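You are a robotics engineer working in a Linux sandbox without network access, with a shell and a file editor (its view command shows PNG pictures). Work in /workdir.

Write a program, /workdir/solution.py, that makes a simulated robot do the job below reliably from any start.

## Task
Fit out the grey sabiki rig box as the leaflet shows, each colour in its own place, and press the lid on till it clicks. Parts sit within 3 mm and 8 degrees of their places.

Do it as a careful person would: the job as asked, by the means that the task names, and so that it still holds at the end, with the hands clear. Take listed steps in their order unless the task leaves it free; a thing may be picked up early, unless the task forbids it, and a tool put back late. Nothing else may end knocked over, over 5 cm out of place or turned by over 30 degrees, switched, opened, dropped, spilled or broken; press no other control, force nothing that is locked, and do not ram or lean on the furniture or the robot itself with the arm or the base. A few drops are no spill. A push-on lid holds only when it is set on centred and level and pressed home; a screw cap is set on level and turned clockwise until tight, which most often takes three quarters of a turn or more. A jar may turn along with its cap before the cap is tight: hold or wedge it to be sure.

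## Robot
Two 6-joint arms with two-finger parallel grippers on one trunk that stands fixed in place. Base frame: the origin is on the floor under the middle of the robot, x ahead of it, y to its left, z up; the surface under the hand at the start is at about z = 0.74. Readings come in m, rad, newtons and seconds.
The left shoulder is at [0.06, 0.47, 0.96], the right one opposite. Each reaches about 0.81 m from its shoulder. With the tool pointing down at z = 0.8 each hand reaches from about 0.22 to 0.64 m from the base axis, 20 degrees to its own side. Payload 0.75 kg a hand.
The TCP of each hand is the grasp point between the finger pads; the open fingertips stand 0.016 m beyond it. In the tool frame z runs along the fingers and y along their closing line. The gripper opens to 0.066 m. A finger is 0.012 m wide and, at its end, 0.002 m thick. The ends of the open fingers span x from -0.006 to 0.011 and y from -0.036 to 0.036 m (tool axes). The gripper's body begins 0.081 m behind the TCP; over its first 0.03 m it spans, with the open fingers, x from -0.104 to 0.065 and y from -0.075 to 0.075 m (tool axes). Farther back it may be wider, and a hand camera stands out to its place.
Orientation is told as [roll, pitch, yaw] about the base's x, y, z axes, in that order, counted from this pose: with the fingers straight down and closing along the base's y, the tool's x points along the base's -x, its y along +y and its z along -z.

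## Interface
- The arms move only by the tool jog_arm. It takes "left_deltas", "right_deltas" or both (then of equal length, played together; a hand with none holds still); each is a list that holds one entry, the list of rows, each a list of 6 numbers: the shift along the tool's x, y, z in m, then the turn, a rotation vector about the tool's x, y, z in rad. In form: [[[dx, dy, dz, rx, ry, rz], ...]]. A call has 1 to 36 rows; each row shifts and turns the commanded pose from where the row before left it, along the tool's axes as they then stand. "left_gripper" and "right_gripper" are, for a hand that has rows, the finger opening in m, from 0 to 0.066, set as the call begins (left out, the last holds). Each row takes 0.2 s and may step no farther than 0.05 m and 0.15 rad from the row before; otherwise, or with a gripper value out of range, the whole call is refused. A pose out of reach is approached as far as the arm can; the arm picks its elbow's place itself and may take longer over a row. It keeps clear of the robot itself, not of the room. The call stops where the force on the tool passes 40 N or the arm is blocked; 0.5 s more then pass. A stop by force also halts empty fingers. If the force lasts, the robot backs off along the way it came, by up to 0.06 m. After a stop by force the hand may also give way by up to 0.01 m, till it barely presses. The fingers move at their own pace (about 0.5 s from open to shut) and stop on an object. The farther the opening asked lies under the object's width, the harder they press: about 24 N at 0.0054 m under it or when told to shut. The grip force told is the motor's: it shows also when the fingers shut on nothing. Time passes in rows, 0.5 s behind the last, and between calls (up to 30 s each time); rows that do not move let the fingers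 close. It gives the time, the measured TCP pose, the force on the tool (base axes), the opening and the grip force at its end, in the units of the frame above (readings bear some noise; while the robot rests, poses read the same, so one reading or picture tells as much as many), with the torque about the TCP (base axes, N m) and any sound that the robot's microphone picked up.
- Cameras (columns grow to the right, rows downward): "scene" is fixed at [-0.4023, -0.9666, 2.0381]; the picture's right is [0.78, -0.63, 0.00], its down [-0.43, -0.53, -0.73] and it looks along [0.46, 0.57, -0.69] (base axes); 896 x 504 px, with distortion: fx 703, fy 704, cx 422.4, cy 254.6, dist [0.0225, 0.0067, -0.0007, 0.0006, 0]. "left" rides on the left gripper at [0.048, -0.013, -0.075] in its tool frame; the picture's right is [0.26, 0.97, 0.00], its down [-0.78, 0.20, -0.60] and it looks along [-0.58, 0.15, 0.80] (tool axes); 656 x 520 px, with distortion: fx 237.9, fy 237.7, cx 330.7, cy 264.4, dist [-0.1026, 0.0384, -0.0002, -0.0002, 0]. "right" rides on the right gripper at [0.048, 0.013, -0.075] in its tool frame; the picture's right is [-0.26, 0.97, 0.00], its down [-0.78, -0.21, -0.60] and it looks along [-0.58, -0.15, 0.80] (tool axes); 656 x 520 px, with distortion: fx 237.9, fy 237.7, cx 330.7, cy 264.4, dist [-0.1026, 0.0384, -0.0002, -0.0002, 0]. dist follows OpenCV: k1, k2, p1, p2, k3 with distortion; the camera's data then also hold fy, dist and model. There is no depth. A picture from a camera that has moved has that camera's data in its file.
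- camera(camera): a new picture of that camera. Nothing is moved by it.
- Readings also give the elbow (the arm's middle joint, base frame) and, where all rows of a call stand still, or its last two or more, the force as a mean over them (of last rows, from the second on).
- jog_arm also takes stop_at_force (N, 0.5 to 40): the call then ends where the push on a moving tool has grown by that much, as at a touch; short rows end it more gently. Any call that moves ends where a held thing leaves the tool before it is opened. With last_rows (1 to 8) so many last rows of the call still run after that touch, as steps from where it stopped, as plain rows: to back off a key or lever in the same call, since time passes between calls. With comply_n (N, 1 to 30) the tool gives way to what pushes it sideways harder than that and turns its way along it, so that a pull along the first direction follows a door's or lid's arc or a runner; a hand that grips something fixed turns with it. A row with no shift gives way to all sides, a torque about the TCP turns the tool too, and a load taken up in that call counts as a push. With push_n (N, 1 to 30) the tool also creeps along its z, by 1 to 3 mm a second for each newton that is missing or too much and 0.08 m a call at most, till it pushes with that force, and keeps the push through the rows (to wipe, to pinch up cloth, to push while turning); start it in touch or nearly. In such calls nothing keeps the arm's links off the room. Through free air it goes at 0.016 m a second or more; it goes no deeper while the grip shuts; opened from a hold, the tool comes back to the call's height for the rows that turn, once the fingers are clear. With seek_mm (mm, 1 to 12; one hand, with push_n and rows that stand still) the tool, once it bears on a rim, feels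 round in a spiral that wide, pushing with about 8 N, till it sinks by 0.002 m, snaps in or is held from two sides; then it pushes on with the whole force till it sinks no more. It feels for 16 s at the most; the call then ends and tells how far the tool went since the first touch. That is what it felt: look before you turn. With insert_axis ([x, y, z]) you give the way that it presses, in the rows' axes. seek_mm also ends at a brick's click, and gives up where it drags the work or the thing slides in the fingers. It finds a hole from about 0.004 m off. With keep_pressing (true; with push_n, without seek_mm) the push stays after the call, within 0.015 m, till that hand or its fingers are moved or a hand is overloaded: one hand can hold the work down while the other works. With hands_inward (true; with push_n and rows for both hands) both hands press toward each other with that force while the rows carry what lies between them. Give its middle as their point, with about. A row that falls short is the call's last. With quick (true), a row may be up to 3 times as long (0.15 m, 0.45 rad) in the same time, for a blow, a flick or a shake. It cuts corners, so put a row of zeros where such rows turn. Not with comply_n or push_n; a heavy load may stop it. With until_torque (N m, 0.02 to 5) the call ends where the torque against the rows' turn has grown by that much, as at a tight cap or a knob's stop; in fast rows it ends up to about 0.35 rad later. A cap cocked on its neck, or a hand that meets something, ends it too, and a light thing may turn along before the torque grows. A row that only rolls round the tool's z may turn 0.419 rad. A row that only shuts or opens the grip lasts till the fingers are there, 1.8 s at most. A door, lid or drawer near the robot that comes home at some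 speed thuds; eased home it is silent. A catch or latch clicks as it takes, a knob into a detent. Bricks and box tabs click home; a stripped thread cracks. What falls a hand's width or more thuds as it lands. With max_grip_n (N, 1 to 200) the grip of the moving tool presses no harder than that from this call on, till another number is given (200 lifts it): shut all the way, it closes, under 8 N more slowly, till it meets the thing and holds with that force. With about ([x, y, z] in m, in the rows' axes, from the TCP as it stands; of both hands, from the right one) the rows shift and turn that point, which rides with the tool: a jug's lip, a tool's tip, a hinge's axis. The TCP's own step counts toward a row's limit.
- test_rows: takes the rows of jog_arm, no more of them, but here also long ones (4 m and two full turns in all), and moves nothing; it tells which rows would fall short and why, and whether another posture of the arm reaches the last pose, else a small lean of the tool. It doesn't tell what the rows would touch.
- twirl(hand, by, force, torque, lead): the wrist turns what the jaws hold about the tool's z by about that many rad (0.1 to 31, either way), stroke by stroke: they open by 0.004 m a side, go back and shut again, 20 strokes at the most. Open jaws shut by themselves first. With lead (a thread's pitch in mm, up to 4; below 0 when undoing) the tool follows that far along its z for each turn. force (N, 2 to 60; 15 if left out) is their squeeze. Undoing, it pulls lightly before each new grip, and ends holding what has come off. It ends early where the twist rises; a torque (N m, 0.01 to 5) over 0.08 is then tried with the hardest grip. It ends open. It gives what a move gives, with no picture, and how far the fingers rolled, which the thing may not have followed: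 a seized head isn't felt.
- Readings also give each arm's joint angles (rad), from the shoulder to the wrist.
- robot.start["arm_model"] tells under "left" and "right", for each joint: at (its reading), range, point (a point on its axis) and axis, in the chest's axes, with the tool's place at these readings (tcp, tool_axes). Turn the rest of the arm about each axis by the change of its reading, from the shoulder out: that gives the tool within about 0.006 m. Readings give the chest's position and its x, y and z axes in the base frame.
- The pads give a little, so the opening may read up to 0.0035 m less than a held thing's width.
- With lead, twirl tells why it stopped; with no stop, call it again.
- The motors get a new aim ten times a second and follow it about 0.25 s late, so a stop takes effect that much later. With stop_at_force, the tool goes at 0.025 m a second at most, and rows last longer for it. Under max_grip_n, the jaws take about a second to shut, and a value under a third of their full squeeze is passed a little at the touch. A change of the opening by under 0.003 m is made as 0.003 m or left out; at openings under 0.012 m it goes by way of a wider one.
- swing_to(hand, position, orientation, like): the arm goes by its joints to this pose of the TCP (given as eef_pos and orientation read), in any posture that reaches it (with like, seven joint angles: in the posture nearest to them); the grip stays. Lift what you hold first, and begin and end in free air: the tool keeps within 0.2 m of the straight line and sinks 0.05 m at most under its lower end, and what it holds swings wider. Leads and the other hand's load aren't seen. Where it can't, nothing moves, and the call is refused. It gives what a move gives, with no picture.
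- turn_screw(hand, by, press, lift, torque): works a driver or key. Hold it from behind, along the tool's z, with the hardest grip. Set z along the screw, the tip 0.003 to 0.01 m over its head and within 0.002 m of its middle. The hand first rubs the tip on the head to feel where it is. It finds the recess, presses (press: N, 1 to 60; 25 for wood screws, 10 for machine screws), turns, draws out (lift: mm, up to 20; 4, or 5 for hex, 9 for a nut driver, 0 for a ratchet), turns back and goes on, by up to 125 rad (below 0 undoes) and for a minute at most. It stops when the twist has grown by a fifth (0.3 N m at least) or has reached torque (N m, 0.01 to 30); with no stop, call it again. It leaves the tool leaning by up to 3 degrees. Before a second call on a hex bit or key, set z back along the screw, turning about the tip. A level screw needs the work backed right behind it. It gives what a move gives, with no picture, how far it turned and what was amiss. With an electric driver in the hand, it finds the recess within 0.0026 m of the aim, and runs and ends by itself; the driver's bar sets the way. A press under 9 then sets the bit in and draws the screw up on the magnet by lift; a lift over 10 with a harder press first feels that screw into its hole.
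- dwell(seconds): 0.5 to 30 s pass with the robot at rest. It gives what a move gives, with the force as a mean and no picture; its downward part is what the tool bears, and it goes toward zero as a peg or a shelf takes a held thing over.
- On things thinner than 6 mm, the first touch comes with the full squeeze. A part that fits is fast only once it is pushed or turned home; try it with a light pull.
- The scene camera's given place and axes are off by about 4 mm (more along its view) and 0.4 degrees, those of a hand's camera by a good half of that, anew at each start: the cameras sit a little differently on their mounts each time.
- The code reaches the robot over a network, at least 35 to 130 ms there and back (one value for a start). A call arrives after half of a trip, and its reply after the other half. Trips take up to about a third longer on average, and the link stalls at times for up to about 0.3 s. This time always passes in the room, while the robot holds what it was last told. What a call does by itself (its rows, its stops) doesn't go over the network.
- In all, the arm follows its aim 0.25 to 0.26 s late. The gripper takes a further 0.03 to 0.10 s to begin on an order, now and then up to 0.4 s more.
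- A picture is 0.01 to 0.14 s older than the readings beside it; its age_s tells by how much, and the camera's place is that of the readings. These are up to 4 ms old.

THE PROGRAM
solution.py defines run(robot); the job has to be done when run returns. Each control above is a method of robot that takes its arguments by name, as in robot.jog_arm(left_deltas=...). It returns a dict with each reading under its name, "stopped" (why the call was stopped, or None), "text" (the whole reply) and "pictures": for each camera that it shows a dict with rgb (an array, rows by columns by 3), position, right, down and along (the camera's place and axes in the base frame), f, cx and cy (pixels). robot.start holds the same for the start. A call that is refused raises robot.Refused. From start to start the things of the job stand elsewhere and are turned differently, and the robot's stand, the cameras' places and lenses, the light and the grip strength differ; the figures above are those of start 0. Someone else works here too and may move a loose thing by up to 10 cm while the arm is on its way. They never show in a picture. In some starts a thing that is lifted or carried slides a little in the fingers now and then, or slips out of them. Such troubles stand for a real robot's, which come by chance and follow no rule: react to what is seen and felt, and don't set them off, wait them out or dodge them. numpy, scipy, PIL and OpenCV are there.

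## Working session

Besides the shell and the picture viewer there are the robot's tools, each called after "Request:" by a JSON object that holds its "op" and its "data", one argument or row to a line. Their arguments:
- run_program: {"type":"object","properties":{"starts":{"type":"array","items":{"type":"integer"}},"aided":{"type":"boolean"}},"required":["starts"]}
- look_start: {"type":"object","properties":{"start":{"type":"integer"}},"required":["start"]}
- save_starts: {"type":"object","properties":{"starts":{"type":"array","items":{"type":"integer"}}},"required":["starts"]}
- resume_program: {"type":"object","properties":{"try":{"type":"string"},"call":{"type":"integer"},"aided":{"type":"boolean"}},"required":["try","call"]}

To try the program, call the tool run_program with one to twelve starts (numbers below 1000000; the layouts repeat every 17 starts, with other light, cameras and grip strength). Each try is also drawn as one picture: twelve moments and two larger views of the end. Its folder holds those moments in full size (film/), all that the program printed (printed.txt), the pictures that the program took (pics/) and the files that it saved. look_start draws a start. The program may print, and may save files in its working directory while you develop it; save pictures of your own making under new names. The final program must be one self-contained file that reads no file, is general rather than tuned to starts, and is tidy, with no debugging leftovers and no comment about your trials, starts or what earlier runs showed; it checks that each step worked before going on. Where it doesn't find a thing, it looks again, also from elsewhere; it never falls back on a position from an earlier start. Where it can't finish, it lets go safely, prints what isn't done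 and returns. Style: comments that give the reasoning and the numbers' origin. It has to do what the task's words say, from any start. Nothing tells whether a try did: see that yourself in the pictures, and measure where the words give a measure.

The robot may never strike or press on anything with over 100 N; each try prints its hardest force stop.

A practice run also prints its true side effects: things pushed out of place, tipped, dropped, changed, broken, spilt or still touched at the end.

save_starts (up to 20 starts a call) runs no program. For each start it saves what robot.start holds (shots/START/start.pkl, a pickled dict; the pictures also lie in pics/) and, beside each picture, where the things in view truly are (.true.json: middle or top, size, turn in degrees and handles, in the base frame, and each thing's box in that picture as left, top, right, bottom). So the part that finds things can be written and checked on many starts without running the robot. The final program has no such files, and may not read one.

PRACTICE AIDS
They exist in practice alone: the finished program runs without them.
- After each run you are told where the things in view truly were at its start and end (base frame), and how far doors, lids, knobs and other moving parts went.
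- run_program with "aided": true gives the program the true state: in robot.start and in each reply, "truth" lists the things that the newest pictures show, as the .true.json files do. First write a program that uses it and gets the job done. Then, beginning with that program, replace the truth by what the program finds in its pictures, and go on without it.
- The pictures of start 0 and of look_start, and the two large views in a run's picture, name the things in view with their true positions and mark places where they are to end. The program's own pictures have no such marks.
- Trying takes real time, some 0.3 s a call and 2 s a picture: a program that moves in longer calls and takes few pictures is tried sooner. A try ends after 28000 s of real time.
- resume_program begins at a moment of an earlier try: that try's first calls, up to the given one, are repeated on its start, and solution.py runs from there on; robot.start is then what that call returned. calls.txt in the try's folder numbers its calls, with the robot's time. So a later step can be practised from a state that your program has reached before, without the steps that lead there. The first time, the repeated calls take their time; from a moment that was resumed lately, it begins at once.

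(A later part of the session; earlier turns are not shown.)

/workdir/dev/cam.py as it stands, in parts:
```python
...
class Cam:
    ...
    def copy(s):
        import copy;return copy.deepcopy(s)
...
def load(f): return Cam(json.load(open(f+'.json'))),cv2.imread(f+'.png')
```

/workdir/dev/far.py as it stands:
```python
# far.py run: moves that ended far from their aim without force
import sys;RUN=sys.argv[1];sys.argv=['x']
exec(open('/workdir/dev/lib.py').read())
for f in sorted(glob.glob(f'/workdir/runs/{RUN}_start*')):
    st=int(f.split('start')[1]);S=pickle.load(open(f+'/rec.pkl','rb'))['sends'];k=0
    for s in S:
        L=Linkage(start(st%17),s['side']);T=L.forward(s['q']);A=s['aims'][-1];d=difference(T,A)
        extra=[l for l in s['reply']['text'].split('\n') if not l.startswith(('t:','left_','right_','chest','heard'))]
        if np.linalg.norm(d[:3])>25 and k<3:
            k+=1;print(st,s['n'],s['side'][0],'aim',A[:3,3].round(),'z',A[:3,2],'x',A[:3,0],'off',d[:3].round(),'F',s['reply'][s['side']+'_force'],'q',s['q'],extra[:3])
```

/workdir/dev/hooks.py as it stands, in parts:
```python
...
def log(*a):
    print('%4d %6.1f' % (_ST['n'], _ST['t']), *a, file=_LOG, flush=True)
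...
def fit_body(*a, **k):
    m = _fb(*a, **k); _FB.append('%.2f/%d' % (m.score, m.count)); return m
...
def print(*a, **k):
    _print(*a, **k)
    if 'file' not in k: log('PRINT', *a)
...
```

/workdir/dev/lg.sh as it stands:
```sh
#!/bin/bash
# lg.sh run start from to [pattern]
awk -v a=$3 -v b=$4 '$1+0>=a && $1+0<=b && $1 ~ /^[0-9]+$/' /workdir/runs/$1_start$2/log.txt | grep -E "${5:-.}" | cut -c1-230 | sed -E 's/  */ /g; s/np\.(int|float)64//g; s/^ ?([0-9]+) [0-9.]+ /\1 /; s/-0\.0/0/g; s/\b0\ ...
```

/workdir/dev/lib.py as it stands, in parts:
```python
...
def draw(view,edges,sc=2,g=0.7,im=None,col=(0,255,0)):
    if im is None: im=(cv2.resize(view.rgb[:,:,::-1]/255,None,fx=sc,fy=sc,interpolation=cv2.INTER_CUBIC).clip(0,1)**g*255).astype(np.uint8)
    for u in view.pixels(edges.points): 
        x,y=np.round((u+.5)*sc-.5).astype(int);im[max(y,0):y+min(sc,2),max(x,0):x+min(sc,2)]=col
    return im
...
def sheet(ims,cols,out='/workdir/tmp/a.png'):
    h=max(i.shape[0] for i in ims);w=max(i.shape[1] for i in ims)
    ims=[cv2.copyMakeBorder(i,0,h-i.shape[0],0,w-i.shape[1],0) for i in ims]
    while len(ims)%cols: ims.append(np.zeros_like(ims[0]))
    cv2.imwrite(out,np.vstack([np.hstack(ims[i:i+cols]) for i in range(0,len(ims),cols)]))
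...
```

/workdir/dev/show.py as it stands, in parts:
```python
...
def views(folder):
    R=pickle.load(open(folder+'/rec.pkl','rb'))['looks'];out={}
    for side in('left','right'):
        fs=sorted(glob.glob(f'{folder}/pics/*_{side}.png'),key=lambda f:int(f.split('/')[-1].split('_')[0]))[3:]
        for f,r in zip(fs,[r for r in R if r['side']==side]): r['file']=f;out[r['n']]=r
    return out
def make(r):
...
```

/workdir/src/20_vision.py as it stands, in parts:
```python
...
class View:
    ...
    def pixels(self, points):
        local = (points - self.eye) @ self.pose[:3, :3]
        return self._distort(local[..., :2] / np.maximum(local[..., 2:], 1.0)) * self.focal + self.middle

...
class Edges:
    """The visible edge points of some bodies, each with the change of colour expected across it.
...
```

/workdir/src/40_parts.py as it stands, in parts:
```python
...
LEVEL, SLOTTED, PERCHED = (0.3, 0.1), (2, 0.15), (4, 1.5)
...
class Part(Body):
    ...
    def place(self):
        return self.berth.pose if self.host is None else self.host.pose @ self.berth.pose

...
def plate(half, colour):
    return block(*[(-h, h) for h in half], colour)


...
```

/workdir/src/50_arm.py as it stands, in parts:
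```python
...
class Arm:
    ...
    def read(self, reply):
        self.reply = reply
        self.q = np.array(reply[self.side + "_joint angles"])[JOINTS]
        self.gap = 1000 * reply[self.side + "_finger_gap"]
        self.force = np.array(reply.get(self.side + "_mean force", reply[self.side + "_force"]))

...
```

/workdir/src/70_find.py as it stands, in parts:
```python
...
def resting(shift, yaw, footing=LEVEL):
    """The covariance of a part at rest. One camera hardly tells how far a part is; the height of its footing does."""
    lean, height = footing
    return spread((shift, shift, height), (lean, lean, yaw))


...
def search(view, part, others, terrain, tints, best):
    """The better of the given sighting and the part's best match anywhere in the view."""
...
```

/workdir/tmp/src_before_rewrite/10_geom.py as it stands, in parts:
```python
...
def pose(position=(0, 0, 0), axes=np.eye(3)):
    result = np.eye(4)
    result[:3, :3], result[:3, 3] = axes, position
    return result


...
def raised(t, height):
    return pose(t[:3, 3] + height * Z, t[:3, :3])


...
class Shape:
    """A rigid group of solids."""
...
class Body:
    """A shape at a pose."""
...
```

```bash
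cd /workdir && sed -i "s/>25 and k<3/>42 and k<2/; s/'chest','heard'/'chest','heard','left j','right j'/" dev/far.py; python3 dev/far.py 013 | cut -c1-380;  dev/lg.sh 013 108 156 169 'berth|load|passes|GO_IN|travel|fingers' | cut -c1-170; python3 dev/show.py 013 108 156,158,165,170 0.9 130,80,540,420
```

```text
102 380 r aim [469. -46. 815.] z [ 0.15  0.09 -0.98] x [-0.67 -0.72 -0.17] off [13. 13. 40.] F [6.9, 5.8, 27.2] q [ 0.82  0.83  0.97 -0.05  1.06  0.01] []
105 229 l aim [337.  87. 777.] z [ 0.7  -0.22 -0.68] x [ 0.64 -0.22  0.73] off [-3.  3. 61.] F [0.6, -0.6, 1.4] q [ 1.19  0.42  2.04 -1.42  0.61 -1.06] ["left hand out of reach, approached as far as the arm can: row 2 (row 2: the arm would meet the robot's body; short by 0.01 m and 0.0 rad)"]
105 230 l aim [334.  91. 807.] z [ 0.69 -0.21 -0.69] x [ 0.65 -0.23  0.72] off [-2.  2. 62.] F [0.4, -0.7, 1.3] q [ 1.19  0.33  2.04 -1.27  0.63 -1.23] []
106 212 r aim [453. -79. 858.] z [-0.  0. -1.] x [-1.   -0.01  0.  ] off [-33. -42.  22.] F [-2.4, -1.9, -0.8] q [0.77 0.6  1.28 0.01 1.27 0.48] ['stopped in row 20 (right hand): the held thing left the tool; the commanded pose is now the measured one']
108 208 r aim [ 308. -116.  773.] z [ 0.65 -0.24 -0.72] x [ 0.65 -0.32  0.69] off [-2. -4. 67.] F [0.4, 0.6, 1.1] q [ 1.29  0.51  1.83 -0.92  1.09 -0.85] ["right hand out of reach, approached as far as the arm can: row 2 (row 2: the arm would meet the robot's body; short by 0.01 m and 0.017 rad)"]
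108 209 r aim [ 309. -116.  811.] z [ 0.66 -0.24 -0.71] x [ 0.64 -0.32  0.7 ] off [-2. -5. 68.] F [-0.7, -0.8, 1.2] q [ 1.29  0.43  1.82 -0.89  1.15 -0.93] []
116 501 r aim [467.   3. 822.] z [ 0.25  0.13 -0.96] x [0.85 0.44 0.28] off [11. 12. 40.] F [4.6, 5.9, 28.3] q [ 0.9   0.93  0.8  -0.14  1.07 -2.68] []
116 502 r aim [467.   5. 818.] z [ 0.25  0.14 -0.96] x [0.85 0.44 0.29] off [14. 10. 42.] F [3.4, 3.9, 31.1] q [ 0.89  0.93  0.81 -0.14  1.05 -2.67] []
118 353 r aim [468.  -7. 818.] z [ 0.1   0.27 -0.96] x [0.5  0.82 0.29] off [10. 14. 40.] F [3.0, 4.3, 24.3] q [0.81 0.88 0.91 0.13 0.99 2.87] []
156 berth (array([-31.5, -90.5, 28. ]), np.True_)
157 travel r [-29. -89. 96.] z [0. 0. -1.] q [0.82 0.8 1.02 04 1.26 0.81]
158 load True 0.58/111 0.60/95 0.58/112 0.58/111 0.58/111 0.57/111 0.67/124 SLIPPED from seat (3.8 2.4 -4.3 | -1.4 4.2 0.5) at [-35.9 -86.5 71.8]
158 berth (array([-31.5, -90.5, 28. ]), np.True_)
159 travel r [-26. -91. 92.] z [0.07 02 -1. ] q [0.84 0.77 1.09 -0.12 1.19 0.84]
160 load True 0.34/121 0.42/100 0.42/126 0.41/138 0.45/138 0.45/138 0.53/118 SLIPPED from seat (4.3 2.8 -4.8 | -1.4 5.1 0.2) at [-37.1 -87.1 74.7]
160 berth (array([-31.5, -90.5, 28. ]), np.True_)
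161 travel r [-23. -94. 89.] z [0.16 05 -0.99] q [0.86 0.75 1.14 -0.21 1.12 0.9 ]
162 load True 0.29/118 0.32/118 0.33/118 0.38/126 0.31/100 0.29/124 0.49/121 SLIPPED from seat (5.4 1.1 -6.6 | -1.2 5.3 0.5) at [-37.9 -86.7 75.1]
162 berth (array([-31.5, -90.5, 28. ]), np.True_)
163 travel r [-18. -95. 84.] z [0.25 07 -0.97] q [0.89 0.73 1.2 -0.31 1.04 0.96]
164 load True 0.34/121 0.36/122 0.34/120 0.32/122 0.34/121 0.36/121 0.28/131 0.39/97 0.45/110 0.31/90 SLIPPED from seat (3.5 0.6 -4.7 | -0.9 12.4 0.3) at [-37. -87. 75.3]
164 berth (array([-137., -160., 24.]), np.False_)
164 berth (array([-137., -160., 24.]), np.False_)
165 travel r [-127. -172. 54.] z [0.36 -0.29 -0.89] q [1.07 0.52 1.78 -0.61 0.94 1.9 ]
166 load False 0.11/109 0.11/111 0.10/111 0.11/111 0.10/112 0.12/111 0.06/127 0.26/100 0.06/101 0.30/129 from seat (0 0 0 | 0 0 0) at [-137.5 -160.3 39. ]
167 passes (0 0 -0.5 | 0 0 0) True part off (-3.4 4.6 2.1 | 0.2 -0.2 0.6)
167 GO_IN snap carton True height -0.5 final
168 fingers r 40.5 -> 40.4 N 0.1 {}Traceback (most recent call last):
  File "/workdir/dev/show.py", line 27, in <module>
    v=make(V[n]);P=[p for p in v.parts if p.pose is not None]
           ~^^^
KeyError: 165
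```

```bash
cd /workdir && python3 dev/show.py 013 108 153,156,158,160,164,166 1.2 130,100,540,420
```

```text
(no output)
```

View /workdir/tmp/a.png

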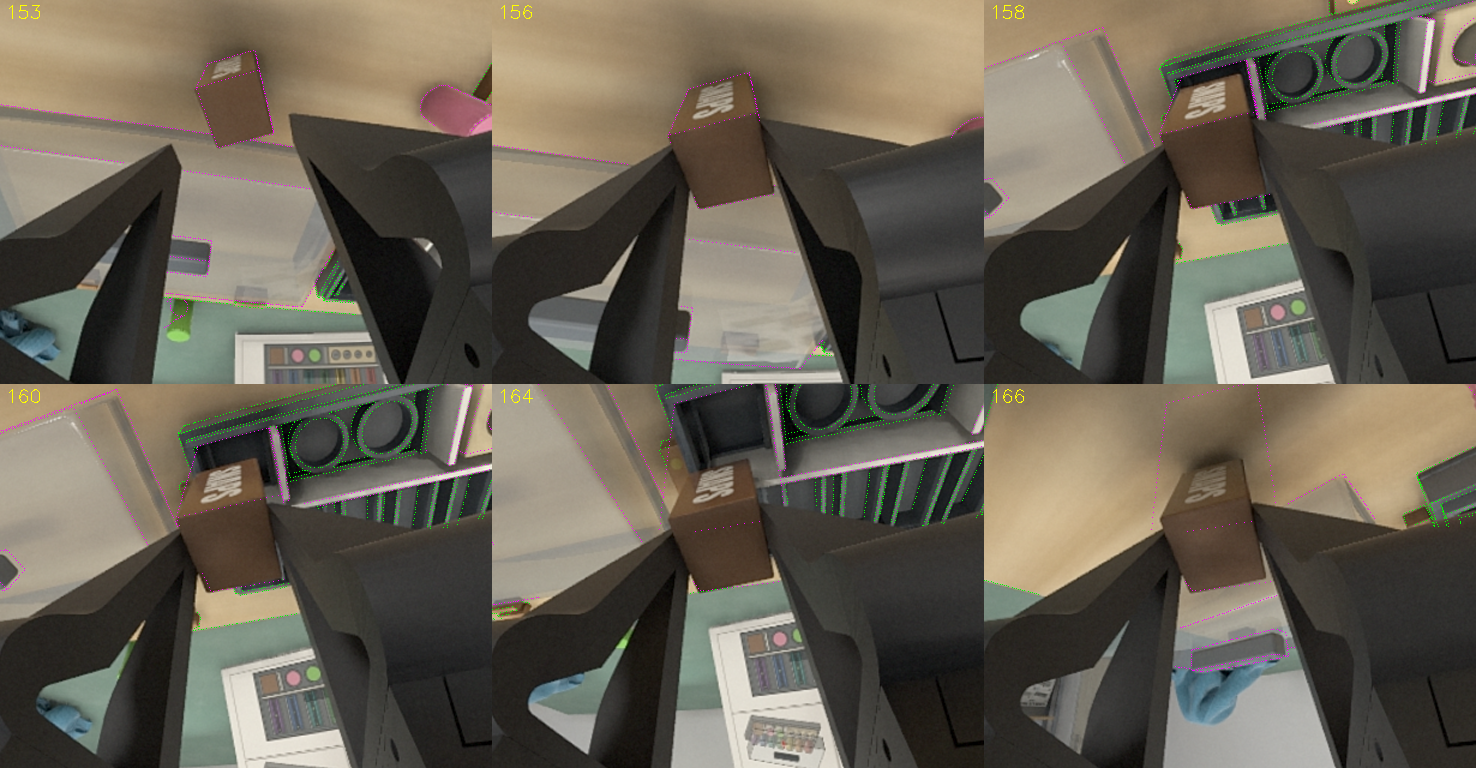

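```bash
cd /workdir && for s in 102 103 104 105 106 107 108 109 110 116 117 118; do awk -v s=$s '/ pick /{p=$4" "$5} /load True|load False/{n++} /SLIPPED|load False/{x=$0;sub(/.*load /,"",x);split(x,a," ");y=x;sub(/.*from seat/,"",y);sub(/at .*/,"",y);m=0;for(i=2;i<=length(a);i++) if(a[i]~/\//){split(a[i],b,"/");if(b[1]>m)m=b[1]};print s,$1,p,a[1],a[2],m,y} END{print s,"total",n}' runs/013_start$s/log.txt; done | sed 's/-0\.0/0/g' | awk '{printf "%s%s",$0,(NR%2?"  ||  ":"\n")}' | cut -c1-200
```

```text
102 total 28  ||  103 171 green bead True 0.52/53 0.69  (1.5 0.2 1.5 | 0.2 4.1 0.0) 
103 total 19  ||  104 202 snap carton True 0.44/129 0.64  (-3.4 -0.7 3.5 | 2.1 -4.0 -0.2) 
104 242 snap carton True 0.39/97 0.62  (-5.9 -0.4 4.0 | 1.2 -8.7 -0.2)   ||  104 total 40
105 151 snap carton True 0.33/99 0.53  (-3.6 0.1 2.8 | 0.5 -5.4 -0.4)   ||  105 203 pink bead True 0.59/106 0.68  (1.2 0 -1.9 | 0.2 -2.2 0.0) 
105 309 teal winder True 0.42/231 0.52  (-5.4 -0.7 -1.3 | 3.5 -5.3 0.3)   ||  105 total 19
106 55 16 mm True 0.50/100 0.74  (1.0 0.0 -0.9 | 0.3 8.2 -0.1)   ||  106 total 26
107 217 green bead True 0.56/58 0.67  (-3.0 -0.1 -2.1 | -0.2 -11.0 -0.2)   ||  107 220 green bead True 0.50/71 0.70  (2.4 -0.3 1.5 | 1.0 8.6 0.6) 
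107 222 green bead True 0.54/64 0.63  (-0.6 -0.2 -0.3 | -0.1 -3.0 -0.1)   ||  107 227 green bead True 0.61/51 0.71  (-0.6 0.0 0.7 | -0.1 -0.8 -0.2) 
107 total 32  ||  108 158 snap carton True 0.58/111 0.67  (3.8 2.4 -4.3 | -1.4 4.2 0.5) 
108 160 snap carton True 0.34/121 0.53  (4.3 2.8 -4.8 | -1.4 5.1 0.2)   ||  108 162 snap carton True 0.29/118 0.49  (5.4 1.1 -6.6 | -1.2 5.3 0.5) 
108 164 snap carton True 0.34/121 0.45  (3.5 0.6 -4.7 | -0.9 12.4 0.3)   ||  108 166 snap carton False 0.11/109 0.30  (0.0 0.0 0.0 | 0.0 0.0 0.0) 
108 302 purple winder True 0.35/311 0.68  (0.7 -0.2 -8.7 | 0.8 1.1 -0.2)   ||  108 total 29
109 218 snap carton True 0.50/116 0.73  (2.3 -0.4 -0.4 | 1.6 12.0 0.1)   ||  109 total 26
110 total 17  ||  116 147 short divider True 0.64/19 0.77  (-1.4 -0.5 2.3 | 0.7 0.3 -0.2) 
116 219 snap carton True 0.33/105 0.49  (1.6 -0.4 -0.7 | -0.4 5.0 0.3)   ||  116 244 snap carton True 0.50/111 0.58  (1.2 0.3 -3.7 | -0.2 3.9 -0.6) 
116 266 snap carton True 0.42/112 0.71  (-3.4 0.3 4.1 | 0.2 16.1 -0.2)   ||  116 317 snap carton True 0.21/105 0.40  (3.1 -0.1 5.1 | 0.2 16.9 -1.5) 
116 319 snap carton True 0.48/116 0.66  (-3.9 -0.1 4.5 | 0.5 15.5 0.3)   ||  116 487 lid ('right', True 0.65/295 0.73  (-3.0 -2.2 2.3 | 2.5 -0.4 1.2) 
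116 total 42  ||  117 total 51
118 total 24  ||  
```

```bash
cd /workdir && cat > dev/pairs.py <<'E'
# pairs.py run st:n ... : the look before and this look, with the believed load
import sys;ARGS=sys.argv[1:];sys.argv=['x']
exec(open('/workdir/dev/show.py').read())
ims=[]
for a in ARGS[1:]:
    st,n=map(int,a.split(':'));V=views(f'/workdir/runs/{ARGS[0]}_start{st}');ns=[m for m in sorted(V) if m<=n][-2:]
    v=make(V[ns[1]]);c=v.pixels(v.load.pose[:3,3]).astype(int);name=v.load.name
    for m in ns:
        v=make(V[m]);p=v.load or [p for p in v.parts if p.name==name][0]
        im=draw(v,Edges(v,[p],[],shun=v.fingers),sc=2,col=(0,255,0));im=im[max(2*c[1]-150,0):2*c[1]+170,2*c[0]-125:2*c[0]+125].copy()
        cv2.putText(im,f'{st}:{m}',(3,15),0,.5,(0,255,255),1);ims.append(im)
sheet(ims,6)
E
python3 dev/pairs.py 013 104:202 104:242 105:151 109:218 116:219 116:266 107:217 106:55 103:171
```

```text
(no output)
```

View /workdir/tmp/a.png

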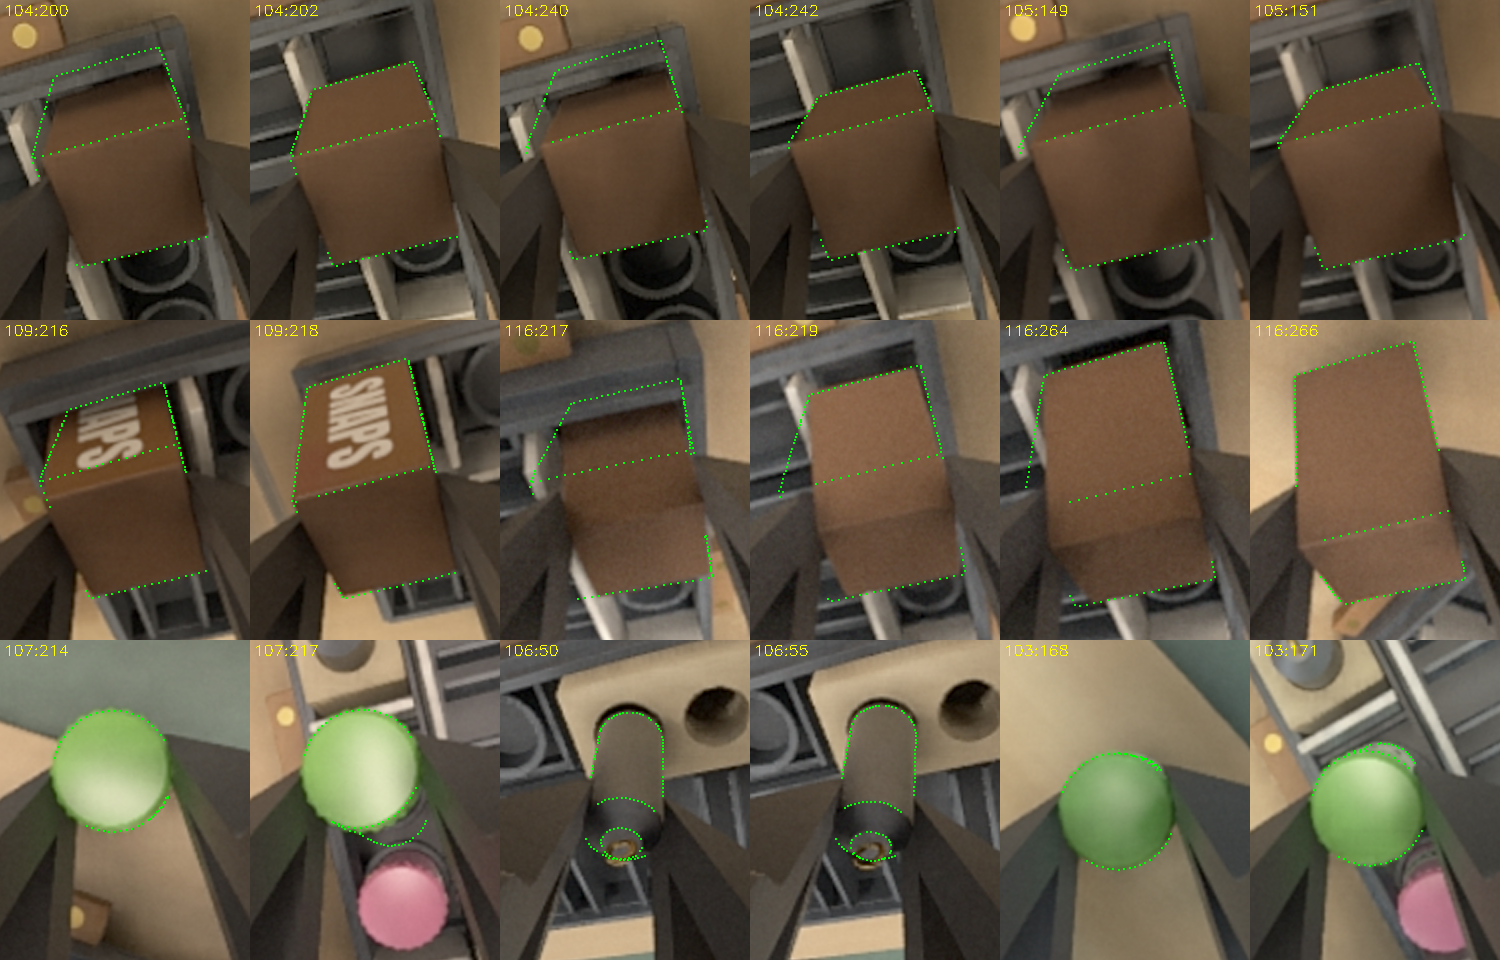

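```bash
cd /workdir && cat > dev/conf.py <<'E'
import sys,re,glob,collections
D=collections.defaultdict(list);G=collections.defaultdict(list)
for f in sorted(glob.glob(f'/workdir/runs/{sys.argv[1]}_start*/log.txt')):
    st=f.split('start')[1].split('/')[0];on=False;tries=0
    for l in open(f):
        m=re.search(r'GO_IN (.*) (True|False)',l)
        if m:
            k=re.sub(r'^(\d+ mm|red|orange|yellow|green|teal|blue|purple|pink) ','',m[1]);on=m[2]=='True';tries+=1
            if on: G[k].append(tries);tries=0
        elif on and ' see ' in l:
            s=[float(x) for x in re.findall(r'(\d\.\d\d)/',l)];on=False;D[k].append((s[0],max(s[1:],default=0)-s[0],st+':'+l.split()[0]))
for k,v in D.items():
    print(k,len(v),'tries',dict(collections.Counter(G[k])),'| low:',' '.join('%.2f(%+.2f)%s'%x for x in sorted(v)[:4]),'| gain:',' '.join('%.2f(%+.2f)%s'%x for x in sorted(v,key=lambda x:-x[1])[:3]))
E
python3 dev/conf.py 013; dev/lg.sh 013 116 485 537 'bear|SOUND|STOPPED|see lid|GO_IN|travel|passes' | cut -c1-150 | head -40
```

```text
sinker rack 9 tries {1: 9} | low: 0.83(-0.83)107:39 0.83(-0.83)108:35 0.84(-0.84)102:36 0.84(-0.84)109:35 | gain: 0.83(-0.83)107:39 0.83(-0.83)108:35 0.84(-0.84)102:36
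sinker 37 tries {1: 30, 3: 2, 2: 5} | low: 0.42(+0.09)102:98 0.43(+0.09)109:123 0.44(+0.03)108:100 0.44(+0.05)103:82 | gain: 0.46(+0.10)109:85 0.46(+0.10)116:98 0.42(+0.09)102:98
long divider 14 tries {1: 6, 5: 2, 3: 3, 2: 1, 8: 1, 9: 1} | low: 0.89(-0.89)117:178 0.90(-0.90)116:139 0.90(-0.90)117:97 0.93(-0.93)102:117 | gain: 0.89(-0.89)117:178 0.90(-0.90)116:139 0.90(-0.90)117:97
short divider 24 tries {1: 22, 6: 1, 4: 1} | low: 0.82(-0.82)110:86 0.84(-0.84)103:115 0.87(-0.87)104:157 0.88(-0.88)104:175 | gain: 0.82(-0.82)110:86 0.84(-0.84)103:115 0.87(-0.87)104:157
snap carton 20 tries {1: 18, 6: 1, 2: 1} | low: 0.23(+0.19)108:170 0.30(+0.19)105:160 0.35(+0.26)116:289 0.35(+0.33)104:191 | gain: 0.35(+0.33)104:191 0.35(+0.26)116:289 0.40(+0.25)104:211
bead tube 21 tries {1: 19, 3: 1, 2: 1} | low: 0.42(+0.05)118:198 0.49(+0.01)106:273 0.60(-0.02)102:205 0.63(+0.04)106:259 | gain: 0.69(+0.10)105:208 0.64(+0.09)107:235 0.68(+0.07)107:209
winder 97 tries {1: 92, 3: 2, 2: 3} | low: 0.60(+0.00)108:322 0.62(-0.01)107:320 0.65(+0.01)108:359 0.65(+0.06)110:216 | gain: 0.68(+0.08)110:228 0.72(+0.07)106:287 0.69(+0.06)102:321
lid 6 tries {1: 6} | low: 0.60(+0.01)103:278 0.64(+0.07)116:492 0.66(+0.01)107:360 0.72(-0.72)118:345 | gain: 0.64(+0.07)116:492 0.60(+0.01)103:278 0.66(+0.01)107:360
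485 see lid True 0.63/293 moved (-0.2 0.3 0 | -0.6 0 0.1) at [-125. -278.8 22.6] (1, 0.1)
486 travel r [-0. -8. 105.] z [0. 0.38 -0.93] q [0.76 0.95 0.77 0.31 1.15 2.29]
489 passes (0 0 -0.5 | 0 0 0) True part off (3.4 1.6 2.8 | 0.5 -0.2 -0.5)
489 GO_IN lid True height -0.5 final
492 see lid True 0.64/385 0.71/365 0.70/365 0.70/367 0.59/439 moved (0.8 1.0 0 | -2.3 4.6 0.7) at [0.8 1. 42. ] (2, 0.15)
494 travel r [0. 0. 111.] z [0.3 0.17 -0.94] q [0.9 0.92 0.79 -0.14 1.09 -2.68]
497 bear 10 [1.9 2.8 101.6] z [0.31 0.18 -0.93] F [1.23 1.72 11.09] M [06, 0.1, 03] lag [-1 0 4 -2 -9 1]
498 bear 15 [2.7 3.2 101.8] z [0.31 0.18 -0.93] F [0.03 -0.36 12.86] M [07, 0.08, 03] lag [-1 -4 -3 -6 -8 8]
499 bear 20 [2.6 3.3 102. ] z [0.31 0.18 -0.93] F [-2.49 -3.09 15.74] M [0.04, -0.1, 0.03] lag [0 -9 -29 -6 -1 4]
500 bear 25 [0.7 2.5 102.8] z [0.3 0.17 -0.94] F [1.96 2.97 24.47] M [0.11, 08, 0.02] lag [2 -24 -51 -10 -4 4]
501 bear 30 [-0.1 1.9 102.3] z [0.3 0.17 -0.94] F [4.55 6.16 28.14] M [04, 03, 01] lag [1 -37 -44 -12 -6 4]
502 bear 34 [2.4 2.5 100.5] z [0.31 0.18 -0.93] F [3.89 3.96 30.99] M [08, 06, 01] lag [-3 -44 -36 -14 -12 6]
503 bear 37 [3. 3.5 101.3] z [0.31 0.19 -0.93] F [0.84 0.55 36.35] M [-0.13, 0.06, 0] lag [-2 -54 -36 -15 -12 6]
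504 STOPPED stopped in row 4 (right hand): the force on the tool passed its limit at 42 N (the readings are from after the stop); the commanded pose i
504 bear 50 [3.1 2.7 102.4] z [0.31 0.18 -0.93] F [1.59 1.36 40.86] M [0, 0.01, 0] lag [0 0 0 0 0 0]
509 travel r [-179. -343. 242.] z [01 02 -1. ] q [0.53 -0.25 2.03 0. 1.35 0.53]
510 travel l [7. 24. 112.] z [0.18 -0.18 -0.97] q [0.77 0.85 0.88 0.04 1.18 0.02]
513 bear 10 [9.6 24.4 104.6] z [0.2 -0.19 -0.96] F [1.3 -1.48 12.45] M [0.14, 0.1, 02] lag [6 -4 1 -10 -10 4]
514 bear 15 [9.1 24.9 104.3] z [0.2 -0.19 -0.96] F [2.28 -2. 12.58] M [0.1, 0.1, 02] lag [6 -14 12 -10 -16 4]
515 bear 20 [9.6 24.4 104.2] z [0.19 -0.19 -0.96] F [-4.93 4.89 15.54] M [0.04, 0.02, 0.02] lag [6 -15 -12 -8 3 6]
516 bear 25 [9. 25. 103.4] z [0.19 -0.19 -0.96] F [5.42 -5.48 22.48] M [05, 07, 04] lag [6 -31 -27 -7 -23 6]
517 bear 30 [9. 25. 103.7] z [0.19 -0.19 -0.96] F [-2.23 1.71 23.5 ] M [0.02, 07, 0] lag [6 -39 -33 -7 0 4]
518 bear 34 [11.6 26.7 103. ] z [0.19 -0.19 -0.96] F [6.68 -6.53 33.54] M [-0.1, -0.12, 06] lag [1 -55 -45 -6 -22 1]
519 bear 37 [16.2 29. 101.7] z [0.2 -0.19 -0.96] F [2.59 -0.19 28.23] M [0.12, 0.05, 05] lag [-6 -55 -41 -9 -6 -1]
520 STOPPED stopped in row 3 (left hand): the force on the tool passed its limit at 52 N (the readings are from after the stop); the commanded pose is
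520 bear 50 [19.8 31.9 101.9] z [0.21 -0.19 -0.96] F [1.7 -0.5 0.5] M [0.02, 02, 03] lag [0 0 0 0 0 0]
524 travel l [3. -17. 112.] z [0.11 -0.41 -0.91] q [0.75 0.9 0.85 0.31 1.06 2.53]
527 bear 10 [0. -16.9 88.6] z [0.1 -0.4 -0.91] F [1.73 -2.19 5.07] M [0, 03, 01] lag [4 -1 -3 2 -9 4]
528 bear 15 [0.1 -16.1 89.2] z [0.1 -0.4 -0.91] F [1.13 -1.96 13.61] M [07, 0.04, 04] lag [2 -18 -11 11 -8 -1]
529 bear 20 [-0.7 -16.8 89.1] z [0.1 -0.4 -0.91] F [0.14 -0.39 18.47] M [-0.12, 04, 03] lag [3 -27 -17 13 -9 2]
530 bear 25 [-0.9 -16.1 87.7] z [0.1 -0.4 -0.91] F [1.72 -1.62 24.49] M [-0.18, -0.18, 0.01] lag [3 -38 -21 16 -16 0]
531 bear 30 [-0.7 -16.2 87.8] z [0.1 -0.4 -0.91] F [0.99 -1.75 27.29] M [-0.13, 07, 0] lag [3 -46 -26 20 -15 0]
532 bear 34 [-0.8 -16.1 88.7] z [0.1 -0.4 -0.91] F [1.34 -1.49 31.71] M [06, 0.01, 01] lag [2 -57 -32 23 -16 0]
533 STOPPED stopped in row 4 (left hand): the force on the tool passed its limit at 42 N (the readings are from after the stop); the commanded pose is
533 bear 37 [-0.3 -16.5 89.2] z [0.1 -0.4 -0.91] F [1.67 -0.75 39.27] M [0.06, 01, 02] lag [0 0 0 0 0 0]
537 travel l [-178. 319. 242.] z [0.05 0.03 -1. ] q [0.53 -0.24 2.04 -0. 1.35 0.53]
```

```bash
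cd /workdir && dev/lg.sh 013 104 178 193 'see|load|passes|GO_IN|fingers' | cut -c1-150; cat > tmp/t7.py <<'E'
import sys;sys.argv=['x']
exec(open('/workdir/dev/show.py').read())
ims=[]
for st,n in ((104,191),(104,193),(116,289),(104,211),(105,160),(107,196)):
    V=views(f'/workdir/runs/013_start{st}');n=min(m for m in V if m>=n);v=make(V[n]);p=[p for p in v.parts if 'carton' in p.name][0]
    others=v.fix+[q for q in v.parts if q is not p and q.pose is not None];p.pose=p.place
    im=draw(v,Edges(v,[p],others,shun=v.fingers),sc=3);c=(v.pixels(p.pose[:3,3]+15*Z)*3).astype(int)
    im=im[max(c[1]-170,0):c[1]+170,c[0]-165:c[0]+165].copy();cv2.putText(im,f'{st}:{n}',(3,15),0,.5,(0,255,255),1);ims.append(im)
sheet(ims,3)
E
python3 tmp/t7.py
```

```text
179 fingers r 0 -> 28.4 N 6.7 {'max_grip_n': 8}
180 see snap carton True 0.78/104 moved (0.5 -1.4 0 | -0.1 0.4 0) at [-111.7 -168.4 24. ] (1, 0.1)
182 load True 0.67/104 0.67/104 0.66/105 0.67/103 0.66/104 0.67/104 0.67/105 from seat (0.1 0.2 0.1 | 0 -0.9 0.1) at [-33. -88.7 68.7]
183 passes (0.8 1.0 16.0 | 0 0 0) True part off (0.2 -0.6 14.0 | -0.2 0 0)
184 passes (0.4 0 13.5 | 0 0 0) True part off (0 1.0 12.6 | 0.1 0.2 -0.1)
185 passes (0.4 0 8.5 | 0 0 0) True part off (0.4 0.2 7.2 | 0 -0.4 0.2)
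186 passes (-0.8 0 7.2 | 0 0 0) True part off (-1.6 0.4 6.1 | 0 0.1 0.1)
187 passes (-0.8 0 2.5 | 0 0 0) True part off (-1.1 -0.7 1.6 | -0.3 0 0.2)
188 passes (-0.2 0 -0.5 | 0 0 0) True part off (-1.1 -0.7 -0.4 | 0 0.1 0)
188 GO_IN snap carton True height -0.5 final
189 fingers r 42.4 -> 42.2 N 0.1 {}
191 see snap carton True 0.35/95 0.68/108 0.57/118 0.57/118 0.67/112 moved (-1.5 -4.1 6.2 | -4.5 1.6 0.3) at [-33. -94.6 34.2] (4, 1.5)
193 see snap carton True 0.64/81 0.76/98 moved (0 -0.3 7.8 | 0.4 -2.5 -0.5) at [-31.5 -90.8 35.8] (4, 1.5)
```

View /workdir/tmp/a.png

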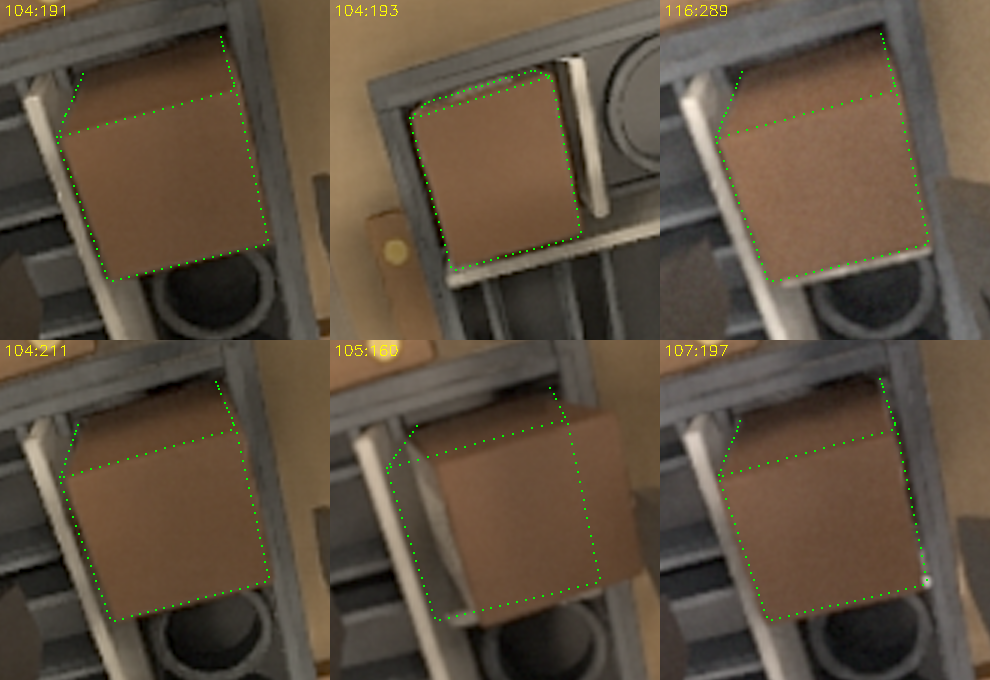

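```bash
cd /workdir && cat > tmp/t8.py <<'E'
import sys,re;sys.argv=['x']
exec(open('/workdir/dev/show.py').read())
cases={'box':[],'board':[]}
for st in (102,103,104,107,109,110,116,117,118):
    V=views(f'/workdir/runs/013_start{st}');on=False;first=True
    for l in open(f'/workdir/runs/013_start{st}/log.txt'):
        if 'GO_IN snap carton True' in l: on=True
        elif ' see snap' in l:
            n=int(l.split()[0]);v=make(V[n]);p=[p for p in v.parts if 'carton' in p.name][0]
            if on and np.linalg.norm(p.pose[:2,3]-p.place[:2,3])<9: p.pose=p.place;cases['box'].append((v,p))
            elif first and p.pose[2,3]>20: cases['board'].append((v,p))
            on=first=False
for k,C in cases.items():
    for dz in (0,0.7):
        out=[]
        for dx,dy in ((0,0),(.25,.25),(.5,.25),(.25,.5),(.5,.5),(.75,.75)):
            sh=Shape([plate((14.2+dx,13.25+dy,24+dz),(135,85,60))]);S=[]
            for v,p in C:
                others=v.fix+[q for q in v.parts if q is not p and q.pose is not None]
                S.append(fit_body(v,Body(sh,raised(p.pose,dz)),others,resting(1,1.5,LEVEL),v.fingers).score)
            out.append('%s %.2f/%.2f'%((dx,dy),np.mean(S),np.min(S)))
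        print(k,len(C),dz,*out)
E
python3 tmp/t8.py; for s in 104 117; do n=$(grep -m1 'GO_IN long' runs/013_start$s/log.txt | awk '{print $1}'); dev/lg.sh 013 $s $((n-8)) $((n+16)) 'load|passes|GO_IN|lined|move' | sed -E 's/ at \[[^]]*\]//; s/lag.*F/F/; s/gap.*//' | cut -c1-120 | head -24; echo; done
```

```text
box 14 0 (0, 0) 0.54/0.34 (0.25, 0.25) 0.55/0.39 (0.5, 0.25) 0.57/0.43 (0.25, 0.5) 0.54/0.42 (0.5, 0.5) 0.55/0.44 (0.75, 0.75) 0.52/0.41
box 14 0.7 (0, 0) 0.55/0.34 (0.25, 0.25) 0.55/0.42 (0.5, 0.25) 0.56/0.47 (0.25, 0.5) 0.53/0.40 (0.5, 0.5) 0.53/0.44 (0.75, 0.75) 0.50/0.34
board 8 0 (0, 0) 0.67/0.44 (0.25, 0.25) 0.67/0.47 (0.5, 0.25) 0.63/0.44 (0.25, 0.5) 0.62/0.43 (0.5, 0.5) 0.58/0.40 (0.75, 0.75) 0.47/0.31
board 8 0.7 (0, 0) 0.68/0.47 (0.25, 0.25) 0.62/0.44 (0.5, 0.25) 0.56/0.40 (0.25, 0.5) 0.56/0.38 (0.5, 0.5) 0.50/0.34 (0.75, 0.75) 0.42/0.28
87 see long divider True 0.81/90 moved (0.4 -0.1 0 | -3.8 -1.1 0.5) (2, 0.15)
89 load True 0.90/152 from seat (-0.2 0 0.4 | -0.3 -0.8 -0.5)
90 move r off (-2.9 -0.7 0.1 | -0.2 0.3 0.2) F [-4.0, -5.7, 3.9] 
90 passes (0 -1.8 19.8 | -2.2 0 0) True part off (-3.0 -2.6 19.9 | -2.4 0.3 0.2)
91 move r off (-0.9 -0.6 -2.2 | -0.3 0.1 0.1) F [-5.0, -5.9, 0.3] 
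91 passes (0 2.4 19.0 | -2.2 0 0) True part off (-0.9 1.7 16.8 | -2.5 0.1 0.1)
92 move r off (-0.1 -1.6 -0.3 | -0.5 0 0.2) F [4.6, 4.8, -2.2] 
92 passes (0 2.2 13.0 | 0 0 0) True part off (-0.1 0.4 12.7 | -0.5 0 0.2)
93 move r off (0.2 -0.1 -0.8 | 0 -0.1 0.2) F [-0.7, -1.5, 4.5] 
93 passes (0 1.0 2.0 | 0 0 0) True part off (0.2 0.9 1.2 | 0 -0.1 0.2)
94 move r off (0.5 0.7 0.4 | -0.1 -0.1 0.2) F [0.9, 0.8, 7.4] 
94 passes (0 0 -0.5 | 0 0 0) True part off (0.5 0.6 -0.1 | -0.1 -0.1 0.2)
94 GO_IN long divider True height -0.5 final
96 move r off (0.7 1.3 1.9 | 0.2 -0.4 0) F [0.4, 0.1, -1.9] 
97 see long divider True 0.95/274 moved (0.1 0.2 0 | 0.2 -0.5 0) (2, 0.15)
100 see short divider True 0.74/71 moved (0 -0.2 0 | -0.7 0.4 0.1) (2, 0.15)
101 move l off (0.9 -0.4 -1.9 | 0.2 0.1 -0.1) F [0.5, -0.2, 1.9] 
103 see short divider True 0.79/29 moved (0.3 -0.2 0 | -0.2 -1.0 0.7) (2, 0.15)
105 load True 0.81/43 from seat (-0.3 -0.1 -0.1 | -0.1 0.4 -0.1)
106 move l off (-2.3 0.6 -8.5 | 0.5 0 -0.2) F [3.5, -4.4, -0.6] 
106 passes (1.5 -0.1 16.0 | 0 0 0) True part off (-0.8 0.8 7.5 | 0.5 0 -0.2)
107 move l off (0.3 -0.5 6.9 | -0.4 -0.4 -0.1) F [0.5, -1.6, -1.8] 
108 move l off (0.4 0.1 6.6 | -0.4 -0.2 -0.1) F [1.0, -0.9, -0.9] 
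108 passes (0.8 0 13.5 | 0 0 0) False part off (1.2 -0.1 19.1 | -0.4 -0.2 -0.1)

38 see long divider True 0.87/165 moved (-0.1 0 0 | 1.7 -1.0 -0.1) (2, 0.15)
40 load True 0.92/167 from seat (-0.3 0 0.5 | -0.2 -0.4 -0.1)
41 move r off (-0.7 -1.3 -3.6 | -0.3 0.7 0) F [-0.5, -0.3, 1.9] 
41 passes (0 -1.8 19.8 | -2.2 0 0) True part off (-0.9 -3.2 15.8 | -2.5 0.7 0)
42 move r off (3.1 -3.7 -1.1 | -0.4 0.1 -0.3) F [-6.1, -6.6, 0.8] 
42 passes (0 2.4 19.0 | -2.2 0 0) True part off (3.5 -1.4 17.4 | -2.6 0.1 -0.3)
43 move r off (5.4 -3.7 7.2 | 0 -0.8 -0.1) F [2.6, -0.2, -1.5] 
44 move r off (2.2 2.6 6.8 | 0.8 -0.3 0) F [-3.5, -2.0, 5.5] 
44 passes (0 2.2 13.0 | 0 0 0) False part off (2.2 5.1 19.7 | 0.8 -0.3 0)
45 move r off (3.6 0 4.9 | 0.5 -0.5 -0.2) F [4.3, 3.0, -2.5] 
45 GO_IN long divider False height -0.5 final
47 load True 0.93/165 from seat (0.2 -0.1 -0.3 | -0.4 0.3 -0.4)
49 load True 0.92/166 from seat (0.1 -0.2 -0.1 | -0.3 0.2 -0.3)
49 lined up None part off (-0.2 -2.8 25.4 | -2.7 0.4 0)
50 move r off (-1.0 -0.9 -1.6 | 0.1 0.3 0) F [-2.9, -2.5, 0.4] 
50 passes (0 -1.8 19.8 | -2.2 0 0) True part off (-1.2 -2.7 18.3 | -2.1 0.3 0.1)
51 move r off (1.4 -0.9 1.2 | 0.1 -0.1 0.1) F [-5.9, -5.3, 0.3] 
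51 passes (0 2.4 19.0 | -2.2 0 0) True part off (1.3 1.6 20.3 | -2.1 -0.1 0.1)
52 move r off (1.1 1.7 6.2 | 0.7 -0.7 0) F [7.8, 6.3, -1.3] 
53 move r off (2.8 0.5 10.3 | 0.3 -0.5 0) F [0.4, 0.8, -2.8] 
53 passes (0 2.2 13.0 | 0 0 0) False part off (2.9 2.8 22.6 | 0.3 -0.5 0)
54 move r off (2.7 0.9 6.2 | 0.6 -0.7 0) F [3.1, 2.8, -1.9] 
54 GO_IN long divider False height -0.5 final
56 load True 0.93/166 from seat (0 -0.2 0 | -0.3 0.1 -0.4)
```

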